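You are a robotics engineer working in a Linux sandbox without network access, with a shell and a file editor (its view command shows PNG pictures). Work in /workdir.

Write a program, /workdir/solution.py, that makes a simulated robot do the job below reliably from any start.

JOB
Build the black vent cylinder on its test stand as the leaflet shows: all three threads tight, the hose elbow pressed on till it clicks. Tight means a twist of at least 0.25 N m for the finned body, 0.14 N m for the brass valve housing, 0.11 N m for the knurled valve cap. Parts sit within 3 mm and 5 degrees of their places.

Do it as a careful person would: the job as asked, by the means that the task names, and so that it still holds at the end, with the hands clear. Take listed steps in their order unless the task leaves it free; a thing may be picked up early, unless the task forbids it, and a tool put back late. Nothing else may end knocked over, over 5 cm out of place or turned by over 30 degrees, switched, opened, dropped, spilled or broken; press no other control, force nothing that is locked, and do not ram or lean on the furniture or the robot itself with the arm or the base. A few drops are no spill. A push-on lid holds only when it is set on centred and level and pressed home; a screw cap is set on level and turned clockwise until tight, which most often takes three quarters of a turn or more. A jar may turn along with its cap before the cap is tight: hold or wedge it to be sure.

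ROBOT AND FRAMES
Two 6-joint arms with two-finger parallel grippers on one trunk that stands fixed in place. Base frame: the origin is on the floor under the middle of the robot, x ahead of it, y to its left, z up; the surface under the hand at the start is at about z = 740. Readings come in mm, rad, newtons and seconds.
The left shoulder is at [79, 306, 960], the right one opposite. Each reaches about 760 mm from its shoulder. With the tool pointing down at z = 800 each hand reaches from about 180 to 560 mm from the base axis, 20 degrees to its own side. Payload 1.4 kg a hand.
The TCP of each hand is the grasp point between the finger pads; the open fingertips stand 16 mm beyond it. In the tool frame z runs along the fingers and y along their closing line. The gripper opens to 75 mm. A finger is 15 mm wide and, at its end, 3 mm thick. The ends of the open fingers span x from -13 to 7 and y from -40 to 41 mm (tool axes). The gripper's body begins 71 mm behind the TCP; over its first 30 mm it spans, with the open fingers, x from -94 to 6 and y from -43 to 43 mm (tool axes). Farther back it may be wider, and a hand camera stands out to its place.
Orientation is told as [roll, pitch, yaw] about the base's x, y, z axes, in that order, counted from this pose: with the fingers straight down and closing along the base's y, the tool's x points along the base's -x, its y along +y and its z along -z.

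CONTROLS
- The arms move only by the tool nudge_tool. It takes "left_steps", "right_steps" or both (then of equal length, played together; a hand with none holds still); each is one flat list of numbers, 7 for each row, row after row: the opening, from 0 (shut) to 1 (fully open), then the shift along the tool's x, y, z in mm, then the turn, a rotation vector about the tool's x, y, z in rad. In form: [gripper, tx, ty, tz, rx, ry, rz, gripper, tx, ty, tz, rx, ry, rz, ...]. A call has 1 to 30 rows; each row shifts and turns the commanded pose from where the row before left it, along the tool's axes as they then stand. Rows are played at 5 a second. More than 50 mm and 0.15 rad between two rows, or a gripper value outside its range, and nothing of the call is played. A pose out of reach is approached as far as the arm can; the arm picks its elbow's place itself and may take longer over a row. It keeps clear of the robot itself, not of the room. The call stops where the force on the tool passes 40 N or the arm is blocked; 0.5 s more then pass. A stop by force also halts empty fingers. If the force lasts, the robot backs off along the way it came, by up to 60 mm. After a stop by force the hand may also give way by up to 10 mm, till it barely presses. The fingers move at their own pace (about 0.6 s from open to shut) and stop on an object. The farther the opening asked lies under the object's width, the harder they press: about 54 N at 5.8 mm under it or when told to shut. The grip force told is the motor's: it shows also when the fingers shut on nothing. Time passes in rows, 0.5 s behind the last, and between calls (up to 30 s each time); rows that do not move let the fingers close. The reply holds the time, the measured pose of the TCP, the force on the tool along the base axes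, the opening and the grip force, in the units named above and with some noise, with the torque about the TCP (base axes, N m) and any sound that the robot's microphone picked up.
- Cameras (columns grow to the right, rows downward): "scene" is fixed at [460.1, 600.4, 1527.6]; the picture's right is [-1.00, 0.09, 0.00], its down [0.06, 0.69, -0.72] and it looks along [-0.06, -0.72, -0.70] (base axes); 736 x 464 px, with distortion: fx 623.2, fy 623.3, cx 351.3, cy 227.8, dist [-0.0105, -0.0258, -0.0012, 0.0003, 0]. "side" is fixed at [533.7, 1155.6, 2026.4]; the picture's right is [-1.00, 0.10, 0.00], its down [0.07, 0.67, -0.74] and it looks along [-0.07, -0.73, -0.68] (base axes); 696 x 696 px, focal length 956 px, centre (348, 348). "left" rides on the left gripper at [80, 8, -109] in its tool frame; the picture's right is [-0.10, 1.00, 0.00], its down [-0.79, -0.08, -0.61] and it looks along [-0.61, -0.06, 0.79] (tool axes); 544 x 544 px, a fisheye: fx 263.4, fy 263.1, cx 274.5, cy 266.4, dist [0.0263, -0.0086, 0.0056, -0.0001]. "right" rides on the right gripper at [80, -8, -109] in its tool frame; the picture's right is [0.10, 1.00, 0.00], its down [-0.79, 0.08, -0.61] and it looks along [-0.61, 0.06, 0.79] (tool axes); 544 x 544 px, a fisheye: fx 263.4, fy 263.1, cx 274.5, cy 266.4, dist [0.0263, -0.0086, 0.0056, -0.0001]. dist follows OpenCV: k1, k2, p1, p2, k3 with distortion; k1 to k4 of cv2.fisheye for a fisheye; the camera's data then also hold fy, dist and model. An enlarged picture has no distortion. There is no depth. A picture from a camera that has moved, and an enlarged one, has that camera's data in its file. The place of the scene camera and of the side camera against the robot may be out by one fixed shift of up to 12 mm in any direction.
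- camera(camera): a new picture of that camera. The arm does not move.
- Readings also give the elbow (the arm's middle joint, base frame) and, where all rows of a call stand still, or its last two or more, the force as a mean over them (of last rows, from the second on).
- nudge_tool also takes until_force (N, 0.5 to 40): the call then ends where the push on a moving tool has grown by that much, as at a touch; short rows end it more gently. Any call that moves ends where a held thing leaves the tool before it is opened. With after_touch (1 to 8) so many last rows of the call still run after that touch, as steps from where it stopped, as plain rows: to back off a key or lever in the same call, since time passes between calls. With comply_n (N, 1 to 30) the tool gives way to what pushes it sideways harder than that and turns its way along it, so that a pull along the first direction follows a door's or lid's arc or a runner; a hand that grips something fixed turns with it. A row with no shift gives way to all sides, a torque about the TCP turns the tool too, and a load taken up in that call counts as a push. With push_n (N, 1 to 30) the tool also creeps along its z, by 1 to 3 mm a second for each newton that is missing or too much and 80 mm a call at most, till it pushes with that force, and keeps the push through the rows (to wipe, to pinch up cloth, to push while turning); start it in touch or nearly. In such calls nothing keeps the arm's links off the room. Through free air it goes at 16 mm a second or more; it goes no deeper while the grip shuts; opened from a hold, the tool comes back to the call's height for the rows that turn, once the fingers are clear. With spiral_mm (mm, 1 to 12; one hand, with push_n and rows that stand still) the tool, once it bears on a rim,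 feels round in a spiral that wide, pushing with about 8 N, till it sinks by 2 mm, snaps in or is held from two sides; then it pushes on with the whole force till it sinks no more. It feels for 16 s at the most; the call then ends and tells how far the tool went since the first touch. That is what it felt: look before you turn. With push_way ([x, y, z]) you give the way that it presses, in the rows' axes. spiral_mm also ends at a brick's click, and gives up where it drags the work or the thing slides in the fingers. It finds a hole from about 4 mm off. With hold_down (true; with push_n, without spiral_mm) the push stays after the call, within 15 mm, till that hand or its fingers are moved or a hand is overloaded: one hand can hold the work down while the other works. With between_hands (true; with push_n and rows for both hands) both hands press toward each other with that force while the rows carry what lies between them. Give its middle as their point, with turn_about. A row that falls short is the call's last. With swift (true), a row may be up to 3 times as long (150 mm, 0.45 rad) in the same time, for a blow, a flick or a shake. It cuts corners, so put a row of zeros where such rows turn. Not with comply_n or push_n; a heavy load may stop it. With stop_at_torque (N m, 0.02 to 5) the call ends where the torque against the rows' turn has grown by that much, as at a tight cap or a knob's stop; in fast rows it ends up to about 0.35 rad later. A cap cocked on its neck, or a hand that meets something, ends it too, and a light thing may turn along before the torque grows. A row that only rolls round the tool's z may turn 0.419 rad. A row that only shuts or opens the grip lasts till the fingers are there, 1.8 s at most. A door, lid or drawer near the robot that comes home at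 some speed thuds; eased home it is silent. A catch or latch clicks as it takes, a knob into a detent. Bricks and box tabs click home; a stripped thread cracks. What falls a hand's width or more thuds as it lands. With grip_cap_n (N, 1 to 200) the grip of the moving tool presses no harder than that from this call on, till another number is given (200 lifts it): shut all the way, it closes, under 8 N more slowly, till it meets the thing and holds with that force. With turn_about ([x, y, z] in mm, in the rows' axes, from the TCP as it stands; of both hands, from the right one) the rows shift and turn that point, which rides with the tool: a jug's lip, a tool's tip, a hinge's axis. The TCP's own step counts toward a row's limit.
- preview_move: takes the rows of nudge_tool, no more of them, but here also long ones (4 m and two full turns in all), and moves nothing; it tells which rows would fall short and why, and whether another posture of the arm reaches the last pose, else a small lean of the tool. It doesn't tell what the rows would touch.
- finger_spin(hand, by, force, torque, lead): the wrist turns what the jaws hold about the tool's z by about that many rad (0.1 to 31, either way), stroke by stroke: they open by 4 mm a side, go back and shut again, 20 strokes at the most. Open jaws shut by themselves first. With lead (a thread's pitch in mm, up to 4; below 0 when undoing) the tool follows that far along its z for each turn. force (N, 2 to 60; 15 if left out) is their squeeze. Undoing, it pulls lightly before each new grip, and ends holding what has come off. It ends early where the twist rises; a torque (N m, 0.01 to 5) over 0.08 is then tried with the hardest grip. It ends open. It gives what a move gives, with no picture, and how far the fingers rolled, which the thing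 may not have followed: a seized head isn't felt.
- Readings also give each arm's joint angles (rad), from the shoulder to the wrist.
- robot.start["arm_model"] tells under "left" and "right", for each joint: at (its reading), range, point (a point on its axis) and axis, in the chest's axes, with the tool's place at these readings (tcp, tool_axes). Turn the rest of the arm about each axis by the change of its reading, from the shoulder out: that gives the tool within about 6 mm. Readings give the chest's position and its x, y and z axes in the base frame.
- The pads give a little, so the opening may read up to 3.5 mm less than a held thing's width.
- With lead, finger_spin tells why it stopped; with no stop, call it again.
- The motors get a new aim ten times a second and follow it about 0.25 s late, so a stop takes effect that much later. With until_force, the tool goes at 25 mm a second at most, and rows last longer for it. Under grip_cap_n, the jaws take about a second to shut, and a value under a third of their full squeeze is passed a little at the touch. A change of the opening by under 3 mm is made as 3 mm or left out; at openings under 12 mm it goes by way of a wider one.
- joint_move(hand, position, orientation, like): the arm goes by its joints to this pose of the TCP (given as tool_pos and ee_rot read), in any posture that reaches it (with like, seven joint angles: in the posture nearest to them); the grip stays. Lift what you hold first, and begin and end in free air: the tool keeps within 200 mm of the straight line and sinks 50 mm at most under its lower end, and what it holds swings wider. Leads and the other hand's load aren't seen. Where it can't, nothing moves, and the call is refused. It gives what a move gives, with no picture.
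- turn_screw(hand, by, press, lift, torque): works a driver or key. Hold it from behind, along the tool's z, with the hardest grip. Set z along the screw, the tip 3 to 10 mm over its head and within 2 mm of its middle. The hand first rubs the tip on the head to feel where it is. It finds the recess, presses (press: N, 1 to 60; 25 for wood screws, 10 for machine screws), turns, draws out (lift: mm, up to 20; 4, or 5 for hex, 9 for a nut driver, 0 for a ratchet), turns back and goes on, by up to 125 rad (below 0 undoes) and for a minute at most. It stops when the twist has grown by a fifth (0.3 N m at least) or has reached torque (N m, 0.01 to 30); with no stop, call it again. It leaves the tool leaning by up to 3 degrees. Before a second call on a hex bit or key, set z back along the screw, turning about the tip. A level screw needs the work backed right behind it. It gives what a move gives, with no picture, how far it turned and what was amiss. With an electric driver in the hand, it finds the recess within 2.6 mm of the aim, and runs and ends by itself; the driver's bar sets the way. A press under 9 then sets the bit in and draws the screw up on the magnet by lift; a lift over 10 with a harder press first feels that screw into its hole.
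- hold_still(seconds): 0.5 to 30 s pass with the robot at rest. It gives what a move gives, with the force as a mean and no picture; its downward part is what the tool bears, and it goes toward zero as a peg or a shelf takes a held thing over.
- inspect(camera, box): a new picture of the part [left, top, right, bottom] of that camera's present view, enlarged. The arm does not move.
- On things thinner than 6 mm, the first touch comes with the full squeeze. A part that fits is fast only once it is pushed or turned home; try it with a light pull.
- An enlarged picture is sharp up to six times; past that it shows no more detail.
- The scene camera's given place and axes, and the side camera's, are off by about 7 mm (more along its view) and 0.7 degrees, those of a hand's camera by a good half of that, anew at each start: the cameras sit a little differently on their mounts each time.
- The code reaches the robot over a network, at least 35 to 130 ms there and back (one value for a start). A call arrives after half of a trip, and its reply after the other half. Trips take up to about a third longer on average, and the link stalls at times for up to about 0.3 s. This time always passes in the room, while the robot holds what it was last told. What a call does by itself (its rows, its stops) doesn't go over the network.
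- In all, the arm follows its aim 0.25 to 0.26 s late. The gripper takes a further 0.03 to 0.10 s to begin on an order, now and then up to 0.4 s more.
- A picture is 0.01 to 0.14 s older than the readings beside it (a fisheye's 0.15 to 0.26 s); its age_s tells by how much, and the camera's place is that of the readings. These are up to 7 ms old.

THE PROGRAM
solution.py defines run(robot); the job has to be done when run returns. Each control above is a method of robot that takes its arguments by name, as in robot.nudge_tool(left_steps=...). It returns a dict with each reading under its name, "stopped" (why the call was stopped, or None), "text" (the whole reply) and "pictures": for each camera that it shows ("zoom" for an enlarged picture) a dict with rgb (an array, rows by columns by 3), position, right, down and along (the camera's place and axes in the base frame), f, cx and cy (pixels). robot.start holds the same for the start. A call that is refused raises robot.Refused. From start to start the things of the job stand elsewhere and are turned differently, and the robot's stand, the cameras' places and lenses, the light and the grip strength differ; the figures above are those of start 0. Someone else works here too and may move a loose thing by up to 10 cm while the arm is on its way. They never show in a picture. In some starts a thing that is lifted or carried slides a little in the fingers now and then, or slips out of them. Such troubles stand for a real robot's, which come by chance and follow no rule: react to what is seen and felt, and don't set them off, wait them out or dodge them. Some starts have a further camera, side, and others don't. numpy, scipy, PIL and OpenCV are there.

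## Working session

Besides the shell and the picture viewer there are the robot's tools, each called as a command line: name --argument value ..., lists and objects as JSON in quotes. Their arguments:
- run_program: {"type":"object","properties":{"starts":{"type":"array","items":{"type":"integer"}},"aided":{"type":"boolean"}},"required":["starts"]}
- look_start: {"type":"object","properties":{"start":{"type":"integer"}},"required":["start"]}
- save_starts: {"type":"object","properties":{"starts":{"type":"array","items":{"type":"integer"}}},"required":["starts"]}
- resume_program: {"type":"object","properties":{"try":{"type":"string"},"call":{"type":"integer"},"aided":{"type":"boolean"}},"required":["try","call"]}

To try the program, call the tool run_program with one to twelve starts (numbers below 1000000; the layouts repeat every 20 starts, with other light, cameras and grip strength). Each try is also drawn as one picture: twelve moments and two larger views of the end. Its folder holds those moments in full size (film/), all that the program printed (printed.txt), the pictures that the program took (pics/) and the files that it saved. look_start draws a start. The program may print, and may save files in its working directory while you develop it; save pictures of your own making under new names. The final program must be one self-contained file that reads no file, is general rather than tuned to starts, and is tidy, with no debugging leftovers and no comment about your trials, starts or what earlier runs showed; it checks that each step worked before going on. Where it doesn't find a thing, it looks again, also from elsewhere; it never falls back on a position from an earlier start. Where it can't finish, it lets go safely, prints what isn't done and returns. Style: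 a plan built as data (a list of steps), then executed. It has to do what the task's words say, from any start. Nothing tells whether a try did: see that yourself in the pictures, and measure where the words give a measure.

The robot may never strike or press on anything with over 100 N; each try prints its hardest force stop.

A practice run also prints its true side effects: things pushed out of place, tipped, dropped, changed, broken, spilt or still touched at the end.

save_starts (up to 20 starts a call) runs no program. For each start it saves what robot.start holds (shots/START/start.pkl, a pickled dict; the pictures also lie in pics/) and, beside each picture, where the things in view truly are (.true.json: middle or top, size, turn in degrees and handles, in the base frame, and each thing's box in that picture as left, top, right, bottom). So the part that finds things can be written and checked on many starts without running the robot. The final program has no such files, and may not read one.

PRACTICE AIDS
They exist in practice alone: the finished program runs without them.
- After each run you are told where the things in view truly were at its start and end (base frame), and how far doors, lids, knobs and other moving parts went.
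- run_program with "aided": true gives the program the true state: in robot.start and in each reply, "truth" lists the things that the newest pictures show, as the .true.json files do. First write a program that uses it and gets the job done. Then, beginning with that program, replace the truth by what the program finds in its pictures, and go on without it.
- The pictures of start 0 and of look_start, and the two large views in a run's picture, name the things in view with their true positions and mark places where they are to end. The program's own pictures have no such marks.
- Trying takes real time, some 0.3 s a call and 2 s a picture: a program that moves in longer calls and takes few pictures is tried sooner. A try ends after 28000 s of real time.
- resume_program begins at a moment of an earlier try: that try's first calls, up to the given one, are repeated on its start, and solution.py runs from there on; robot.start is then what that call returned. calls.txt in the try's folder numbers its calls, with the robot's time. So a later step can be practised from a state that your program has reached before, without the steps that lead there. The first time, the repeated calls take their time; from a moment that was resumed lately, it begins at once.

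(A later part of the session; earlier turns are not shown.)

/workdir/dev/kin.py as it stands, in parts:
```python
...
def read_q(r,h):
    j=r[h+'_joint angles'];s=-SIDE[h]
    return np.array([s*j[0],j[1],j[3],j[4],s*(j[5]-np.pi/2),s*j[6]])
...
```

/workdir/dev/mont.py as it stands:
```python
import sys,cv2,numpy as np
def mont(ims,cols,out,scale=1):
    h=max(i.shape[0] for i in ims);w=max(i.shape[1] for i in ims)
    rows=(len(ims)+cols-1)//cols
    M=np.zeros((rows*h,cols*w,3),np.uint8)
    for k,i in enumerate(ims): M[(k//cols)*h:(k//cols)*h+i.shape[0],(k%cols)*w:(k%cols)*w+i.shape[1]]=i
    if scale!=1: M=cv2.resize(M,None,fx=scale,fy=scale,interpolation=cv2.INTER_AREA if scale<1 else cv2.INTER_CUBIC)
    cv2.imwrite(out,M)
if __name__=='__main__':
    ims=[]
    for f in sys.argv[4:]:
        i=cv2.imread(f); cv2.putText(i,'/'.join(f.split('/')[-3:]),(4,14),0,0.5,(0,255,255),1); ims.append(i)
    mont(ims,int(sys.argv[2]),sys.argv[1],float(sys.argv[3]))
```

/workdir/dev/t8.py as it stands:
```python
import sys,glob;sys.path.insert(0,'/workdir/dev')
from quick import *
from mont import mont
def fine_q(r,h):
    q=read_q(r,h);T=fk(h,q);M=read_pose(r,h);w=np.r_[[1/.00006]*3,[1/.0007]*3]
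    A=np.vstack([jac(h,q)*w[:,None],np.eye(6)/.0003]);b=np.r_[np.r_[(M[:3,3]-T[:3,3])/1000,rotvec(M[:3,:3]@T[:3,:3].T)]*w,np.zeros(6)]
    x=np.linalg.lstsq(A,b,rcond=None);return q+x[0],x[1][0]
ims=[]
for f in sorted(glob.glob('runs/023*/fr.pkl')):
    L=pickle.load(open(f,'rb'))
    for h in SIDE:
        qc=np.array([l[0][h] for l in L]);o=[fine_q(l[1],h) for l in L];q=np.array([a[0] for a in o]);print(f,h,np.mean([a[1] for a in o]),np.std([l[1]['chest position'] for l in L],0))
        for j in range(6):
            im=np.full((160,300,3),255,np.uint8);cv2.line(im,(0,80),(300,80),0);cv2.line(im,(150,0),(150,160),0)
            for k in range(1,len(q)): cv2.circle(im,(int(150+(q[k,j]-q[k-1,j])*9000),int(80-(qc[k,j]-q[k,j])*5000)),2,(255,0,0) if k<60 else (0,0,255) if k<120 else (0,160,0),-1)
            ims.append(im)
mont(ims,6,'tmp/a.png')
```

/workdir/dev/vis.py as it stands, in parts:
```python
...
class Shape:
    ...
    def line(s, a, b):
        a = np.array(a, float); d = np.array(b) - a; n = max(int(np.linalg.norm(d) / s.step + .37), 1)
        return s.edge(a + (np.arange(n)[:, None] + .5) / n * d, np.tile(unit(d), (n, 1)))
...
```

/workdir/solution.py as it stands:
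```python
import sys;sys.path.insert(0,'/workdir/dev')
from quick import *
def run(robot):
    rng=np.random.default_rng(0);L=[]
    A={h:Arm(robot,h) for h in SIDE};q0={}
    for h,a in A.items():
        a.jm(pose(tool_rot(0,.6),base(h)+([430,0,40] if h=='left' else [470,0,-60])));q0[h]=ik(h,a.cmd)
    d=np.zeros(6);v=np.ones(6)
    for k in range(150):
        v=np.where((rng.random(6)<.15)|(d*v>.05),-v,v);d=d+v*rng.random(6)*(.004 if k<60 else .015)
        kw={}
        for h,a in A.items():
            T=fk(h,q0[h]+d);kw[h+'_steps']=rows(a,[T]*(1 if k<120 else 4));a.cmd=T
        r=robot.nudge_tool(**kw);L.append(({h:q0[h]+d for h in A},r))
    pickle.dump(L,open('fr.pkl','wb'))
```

run_program --starts '[1,5,10]'

```text
start 1: the program ran to its end; ended at 136 s after 152 calls; force stops 0; side effects: none; picture: runs/023_start1/film.png
truly, at the start (base frame, mm): vent test stand middle [503.0, -128.0, 770.0], turned -144.0 degrees; vent sleeve middle [526.0, 24.0, 776.0], turned -47.0 degrees; sealing washer middle [647.0, 86.0, 764.0], turned 119.0 degrees; valve poppet middle [439.0, -325.0, 753.0], turned 8.0 degrees; valve spring middle [466.0, -46.0, 751.0], turned 107.0 degrees; finned body middle [643.0, -156.0, 801.0], turned -165.0 degrees; brass valve housing middle [435.0, 10.0, 759.0], turned 135.0 degrees; knurled valve cap middle [336.0, -131.0, 757.0], turned -111.0 degrees; hose elbow middle [426.0, -377.0, 751.0], turned 1.0 degrees; valve parts board middle [382.0, -247.0, 753.0], turned -135.0 degrees
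truly, at the end (base frame, mm): vent test stand middle [503.0, -128.0, 770.0], turned -144.0 degrees; vent sleeve middle [526.0, 24.0, 776.0], turned -47.0 degrees; sealing washer middle [647.0, 86.0, 764.0], turned 119.0 degrees; valve poppet middle [439.0, -325.0, 753.0], turned 8.0 degrees; valve spring middle [466.0, -46.0, 751.0], turned 107.0 degrees; finned body middle [643.0, -156.0, 801.0], turned -165.0 degrees; brass valve housing middle [435.0, 10.0, 759.0], turned 135.0 degrees; knurled valve cap middle [336.0, -131.0, 757.0], turned -111.0 degrees; hose elbow middle [426.0, -377.0, 751.0], turned 1.0 degrees; valve parts board middle [382.0, -247.0, 753.0], turned -135.0 degrees; vent leaflet middle [768.0, -322.0, 873.0], turned -142.0 degrees; washer rest middle [647.0, 86.0, 753.0], turned -151.0 degrees

start 5: the program crashed; ended at 3 s after 3 calls; force stops 0; side effects: none; picture: runs/023_start5/film.png
truly, at the start (base frame, mm): vent test stand middle [367.0, 144.0, 770.0], turned 85.0 degrees; vent sleeve middle [531.0, 97.0, 776.0], turned 13.0 degrees; sealing washer middle [362.0, 294.0, 764.0], turned -146.0 degrees; valve poppet middle [458.0, 63.0, 753.0], turned -139.0 degrees; valve spring middle [554.0, -171.0, 751.0], turned 112.0 degrees; finned body middle [223.0, 202.0, 801.0], turned -37.0 degrees; brass valve housing middle [504.0, 223.0, 759.0], turned 146.0 degrees; knurled valve cap middle [557.0, -48.0, 757.0], turned 160.0 degrees; hose elbow middle [554.0, -218.0, 751.0], turned 84.0 degrees; washer rest middle [362.0, 294.0, 753.0], turned -56.0 degrees; valve parts board middle [445.0, -155.0, 753.0], turned -90.0 degrees
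truly, at the end (base frame, mm): vent test stand middle [367.0, 144.0, 770.0], turned 85.0 degrees; vent sleeve middle [531.0, 97.0, 776.0], turned 13.0 degrees; sealing washer middle [362.0, 294.0, 764.0], turned -146.0 degrees; valve poppet middle [458.0, 63.0, 753.0], turned -139.0 degrees; valve spring middle [554.0, -171.0, 751.0], turned 112.0 degrees; finned body middle [223.0, 202.0, 801.0], turned -37.0 degrees; brass valve housing middle [504.0, 223.0, 759.0], turned 146.0 degrees; knurled valve cap middle [557.0, -48.0, 757.0], turned 160.0 degrees; hose elbow middle [554.0, -218.0, 751.0], turned 84.0 degrees; valve parts board middle [445.0, -155.0, 753.0], turned -90.0 degrees; washer rest middle [362.0, 294.0, 753.0], turned -56.0 degrees; black coax plug middle [419.0, 547.0, 747.0], turned -90.0 degrees; black coax lead middle [535.0, 575.0, 743.0]; vent leaflet middle [722.0, 48.0, 873.0], turned -94.0 degrees; black coax plug middle [420.0, 603.0, 747.0], turned -90.0 degrees; white coax plug middle [420.0, 637.0, 747.0], turned -90.0 degrees
Traceback (most recent call last):
  File "solution.py", line 14, in run
    r=robot.nudge_tool(**kw);L.append(({h:q0[h]+d for h in A},r))
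Refused: 1.0026666666666666 is not a number from 0 to 1

start 10: the program ran to its end; ended at 141 s after 152 calls; force stops 0; side effects: none; picture: runs/023_start10/film.png
truly, at the start (base frame, mm): vent test stand middle [337.0, 134.0, 770.0], turned -152.0 degrees; vent sleeve middle [300.0, 319.0, 776.0], turned -111.0 degrees; sealing washer middle [390.0, 316.0, 764.0], turned 169.0 degrees; valve poppet middle [565.0, -88.0, 753.0], turned -79.0 degrees; valve spring middle [507.0, -237.0, 751.0], turned 124.0 degrees; finned body middle [533.0, 413.0, 801.0], turned 92.0 degrees; brass valve housing middle [454.0, 108.0, 759.0], turned 96.0 degrees; knurled valve cap middle [525.0, 145.0, 757.0], turned 16.0 degrees; hose elbow middle [523.0, -187.0, 751.0], turned -128.0 degrees; washer rest middle [390.0, 316.0, 753.0], turned -101.0 degrees; valve parts board middle [445.0, -105.0, 753.0], turned -90.0 degrees
truly, at the end (base frame, mm): vent test stand middle [337.0, 134.0, 770.0], turned -152.0 degrees; vent sleeve middle [300.0, 319.0, 776.0], turned -111.0 degrees; sealing washer middle [390.0, 316.0, 764.0], turned 169.0 degrees; valve poppet middle [565.0, -88.0, 753.0], turned -79.0 degrees; valve spring middle [507.0, -237.0, 751.0], turned 124.0 degrees; finned body middle [533.0, 413.0, 801.0], turned 92.0 degrees; brass valve housing middle [454.0, 108.0, 759.0], turned 96.0 degrees; knurled valve cap middle [525.0, 145.0, 757.0], turned 16.0 degrees; hose elbow middle [523.0, -187.0, 751.0], turned -128.0 degrees; washer rest middle [390.0, 316.0, 753.0], turned -101.0 degrees; valve parts board middle [445.0, -105.0, 753.0], turned -90.0 degrees; vent leaflet middle [741.0, 28.0, 873.0], turned -73.0 degrees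; black coax plug middle [420.0, 597.0, 747.0], turned -90.0 degrees; black coax lead middle [535.0, 625.0, 743.0]
```

```bash
cd /workdir; python3 dev/t8.py
```

```text
runs/023_start1/fr.pkl left 14.440580031051978 [0. 0. 0.]
runs/023_start1/fr.pkl right 13.932262537584474 [0. 0. 0.]
runs/023_start10/fr.pkl left 13.234564535825161 [0. 0. 0.]
runs/023_start10/fr.pkl right 14.001251947781741 [0. 0. 0.]
```

View /workdir/tmp/a.png

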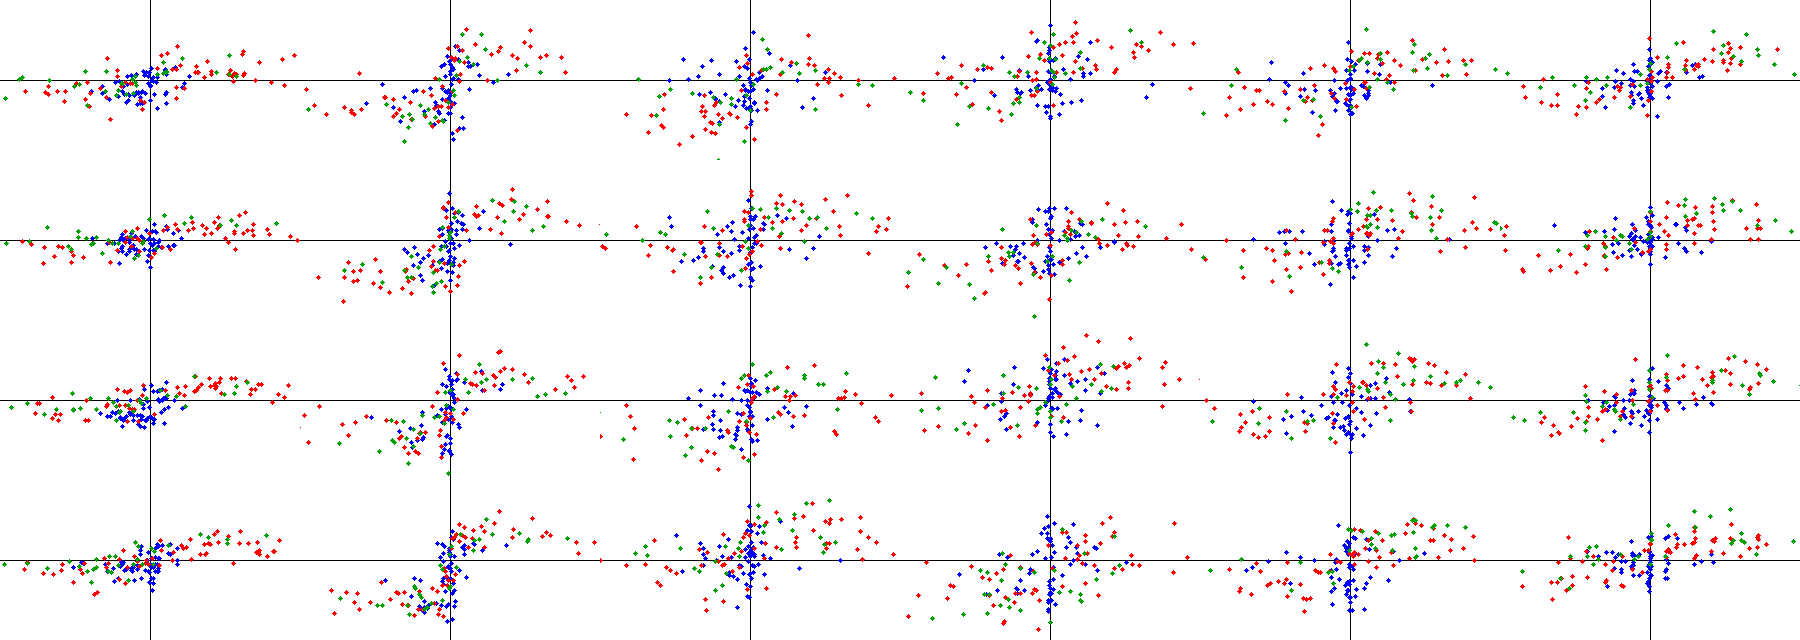

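```bash
cd /workdir; cat >> dev/t8.py <<'E'
L=pickle.load(open('runs/023_start1/fr.pkl','rb'));h='left'
qc=np.array([l[0][h] for l in L]);q=np.array([fine_q(l[1],h)[0] for l in L]);qr=np.array([read_q(l[1],h) for l in L]);ims=[]
for j in range(6):
    im=np.full((300,800,3),255,np.uint8);m=qc[:80,j].mean()
    for a,c in ((qc,(0,0,255)),(q,(255,0,0)),(qr,(0,170,0))):
        for k in range(80): cv2.line(im,(k*10,int(150-(a[k,j]-m)*3500)),(k*10+8,int(150-(a[k,j]-m)*3500)),c,1)
    ims.append(im)
mont(ims,2,'tmp/a.png')
for l in L[10:30]: print(l[1]['left_tool_pos'],l[1]['left_ee_rot'],read_q(l[1],h).round(3).tolist(),fk(h,l[0][h])[:3,3])
E
python3 dev/t8.py
```

```text
runs/023_start1/fr.pkl left 14.440580031051978 [0. 0. 0.]
runs/023_start1/fr.pkl right 13.932262537584474 [0. 0. 0.]
runs/023_start10/fr.pkl left 13.234564535825161 [0. 0. 0.]
runs/023_start10/fr.pkl right 14.001251947781741 [0. 0. 0.]
[492.7, 298.7, 1006.4] [-0.012, -0.63, 0.009] [0.002, 0.208, 1.573, 0.731, 0.007, -0.005] [ 492.9  297.4 1008.4]
[492.3, 297.1, 1007.1] [-0.005, -0.632, 0.001] [-0.005, 0.206, 1.573, 0.731, -0.0, -0.007] [ 491.9  296.3 1008. ]
[492.3, 297.1, 1007.1] [-0.005, -0.632, 0.001] [-0.005, 0.206, 1.573, 0.731, 0.002, -0.007] [ 491.3  296.6 1008.4]
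[492.4, 296.6, 1006.9] [-0.002, -0.631, -0.005] [-0.007, 0.206, 1.573, 0.731, 0.002, -0.002] [ 492.4  296.1 1008. ]
[492.3, 295.8, 1006.8] [-0.002, -0.632, -0.007] [-0.009, 0.206, 1.573, 0.731, -0.0, -0.002] [ 494.   295.3 1008.1]
[493.5, 294.8, 1007.0] [0.001, -0.637, -0.016] [-0.012, 0.206, 1.573, 0.726, -0.0, 0.003] [ 494.2  294.8 1006. ]
[493.4, 293.7, 1007.0] [0.003, -0.635, -0.019] [-0.016, 0.206, 1.573, 0.728, -0.002, 0.003] [ 493.9  292.7 1006.6]
[492.3, 293.6, 1006.7] [0.005, -0.632, -0.024] [-0.016, 0.206, 1.573, 0.731, -0.0, 0.007] [ 493.1  292.4 1006.8]
[492.3, 291.8, 1006.5] [0.006, -0.632, -0.028] [-0.019, 0.206, 1.573, 0.731, -0.0, 0.007] [ 491.8  292.  1005.4]
[491.0, 291.7, 1006.0] [0.005, -0.623, -0.028] [-0.019, 0.208, 1.569, 0.742, -0.0, 0.005] [ 490.8  291.3 1005.8]
[491.0, 290.8, 1006.0] [0.003, -0.623, -0.028] [-0.023, 0.208, 1.569, 0.742, -0.0, 0.005] [ 489.8  289.9 1006.8]
[490.3, 290.0, 1005.5] [0.004, -0.621, -0.032] [-0.024, 0.208, 1.571, 0.742, 0.002, 0.007] [ 488.7  288.2 1006.8]
[490.0, 288.7, 1005.3] [-0.005, -0.618, -0.024] [-0.024, 0.208, 1.571, 0.745, 0.005, -0.0] [ 489.   286.2 1008.3]
[489.6, 286.4, 1007.4] [-0.007, -0.623, -0.03] [-0.03, 0.202, 1.571, 0.745, 0.009, -0.0] [ 488.7  284.3 1008.2]
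[487.9, 285.0, 1006.1] [-0.012, -0.622, -0.025] [-0.031, 0.199, 1.58, 0.744, 0.009, -0.005] [ 487.8  283.  1006.7]
[488.1, 283.8, 1006.3] [-0.014, -0.621, -0.024] [-0.033, 0.199, 1.58, 0.744, 0.009, -0.007] [ 488.5  281.9 1006.6]
[488.1, 282.3, 1006.4] [-0.016, -0.621, -0.024] [-0.037, 0.199, 1.58, 0.742, 0.009, -0.01] [ 489.5  280.9 1006.2]
[488.3, 280.1, 1006.1] [-0.025, -0.621, -0.026] [-0.038, 0.201, 1.578, 0.742, 0.018, -0.01] [ 489.9  279.  1006.6]
[489.1, 278.8, 1006.2] [-0.026, -0.621, -0.026] [-0.042, 0.204, 1.574, 0.742, 0.018, -0.012] [ 490.5  277.8 1006.5]
[491.0, 279.5, 1006.6] [-0.026, -0.625, -0.024] [-0.04, 0.208, 1.567, 0.742, 0.018, -0.012] [ 492.   277.7 1007.4]
```

View /workdir/tmp/a.png

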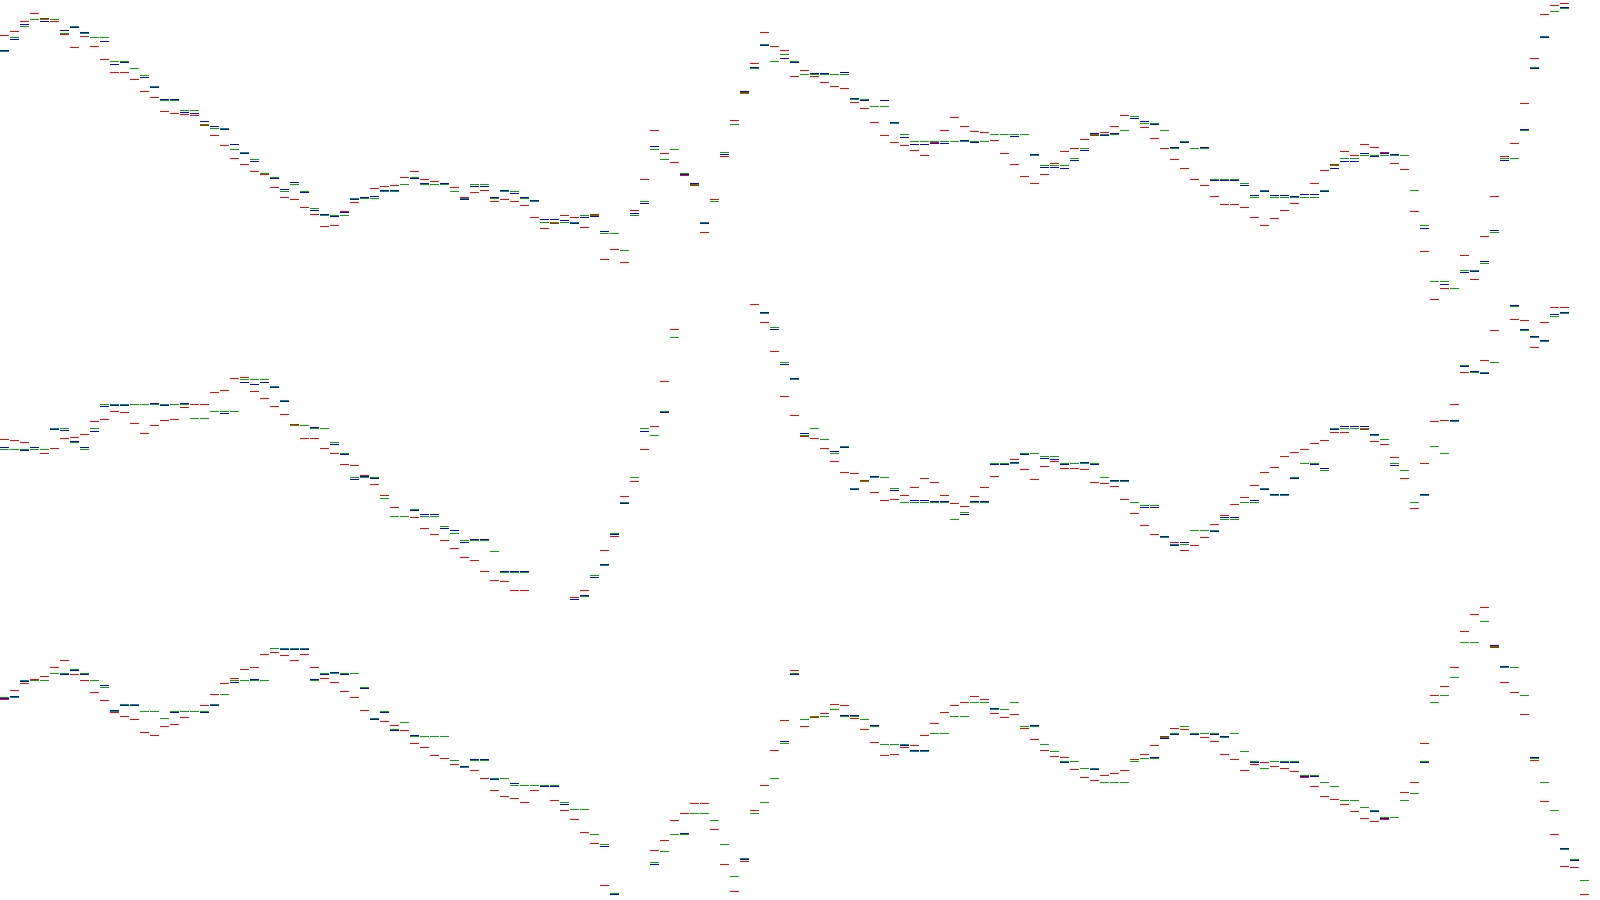

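```bash
cd /workdir; python3 -c "
import cv2,sys
sys.path.insert(0,'dev')
from mont import mont
a=cv2.imread('runs/019_start7/pics/434_zoom.png')[110:310,190:340];b=cv2.imread('runs/019_start7/pics/443_zoom.png')[20:220,250:400];c=cv2.imread('runs/019_start7/pics/442_zoom.png')[360:460,250:325]
mont([a,b,cv2.resize(c,None,fx=2,fy=2)],3,'tmp/a.png',3.5)"; cat dev/dims.py | head -30; cp runs/011_start20/solution.py solution.py
```

```text
import sys,pickle;sys.path.insert(0,'dev')
from shapes import *
from scipy.optimize import least_squares
def fit_dims(k,obs,fixed=(),iters=(4,3,2,2,2,2)):
    """obs: list of [view,M,sigma6,blockers]"""
    names=[n for n in DIM[k] if n not in fixed];d={n:float(DIM[k][n]) for n in DIM[k]};d0=dict(d);xs=np.zeros((len(obs),6))
    for reach in iters:
        sh=make(k,**d);shs=[make(k,**{**d,n:d[n]+1e-4}) for n in names];N=len(names)+6*len(obs)
        H=np.zeros((N,N));g=np.zeros(N);Q=[]
        for i,(v,M0,sg,bl) in enumerate(obs):
            B=np.linalg.svd(M0[:3,3][None])[2][::-1].T
            pl=lambda x:moved(M0,np.r_[B@x[:3],x[3:]])
            M=pl(xs[i]);eye=inv(M)[:3,3];P,D=sh.outline(eye);px=v.project(apply(M,P));ok=~sh.hides(eye,P)&v.inside(px)
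            for b,Bm,gr in bl: Bi=inv(Bm);ok&=~b.hides(Bi[:3,3],apply(Bi@M,P),gr)
            t=unit(v.project(apply(M,P+.05*D))-px)[ok];n=np.c_[-t[:,1],t[:,0]];px=px[ok]
            e,w=seek_edges(v,px,n,reach);Q.append((w*np.exp(-e*e/2)).mean());w=w/(1+(e/(reach/3))**2)**1.5
            J=np.zeros((len(e),N))
            for j,s2 in enumerate(shs):
                P2=s2.outline(eye)[0]
                if len(P2)==len(P): J[:,j]=((v.project(apply(M,P2[ok]))-px)*n).sum(1)/1e-4
            o=len(names)+6*i
            for j in range(6): J[:,o+j]=((v.project(apply(pl(xs[i]+np.eye(6)[j]*1e-5),P[ok]))-px)*n).sum(1)/1e-5
            H+=J.T@(J*w[:,None]);g+=J.T@(w*e);H[o:o+6,o:o+6]+=np.diag(1/np.array(sg)**2);g[o:o+6]-=xs[i]/np.array(sg)**2
        H[:len(names),:len(names)]+=np.eye(len(names))*3
        dx=np.linalg.solve(H,g);xs+=dx[len(names):].reshape(-1,6)
        for j,n in enumerate(names): d[n]+=dx[j]
    print(f" {k}=dict("+', '.join(f'{n}={v:.2f}' for n,v in d.items())+'),  # q %.2f n %d'%(np.mean(Q),len(obs)))
    return d
if __name__=='__main__':
  F=pickle.load(open('tmp/fits.pkl','rb'));obs={}
```

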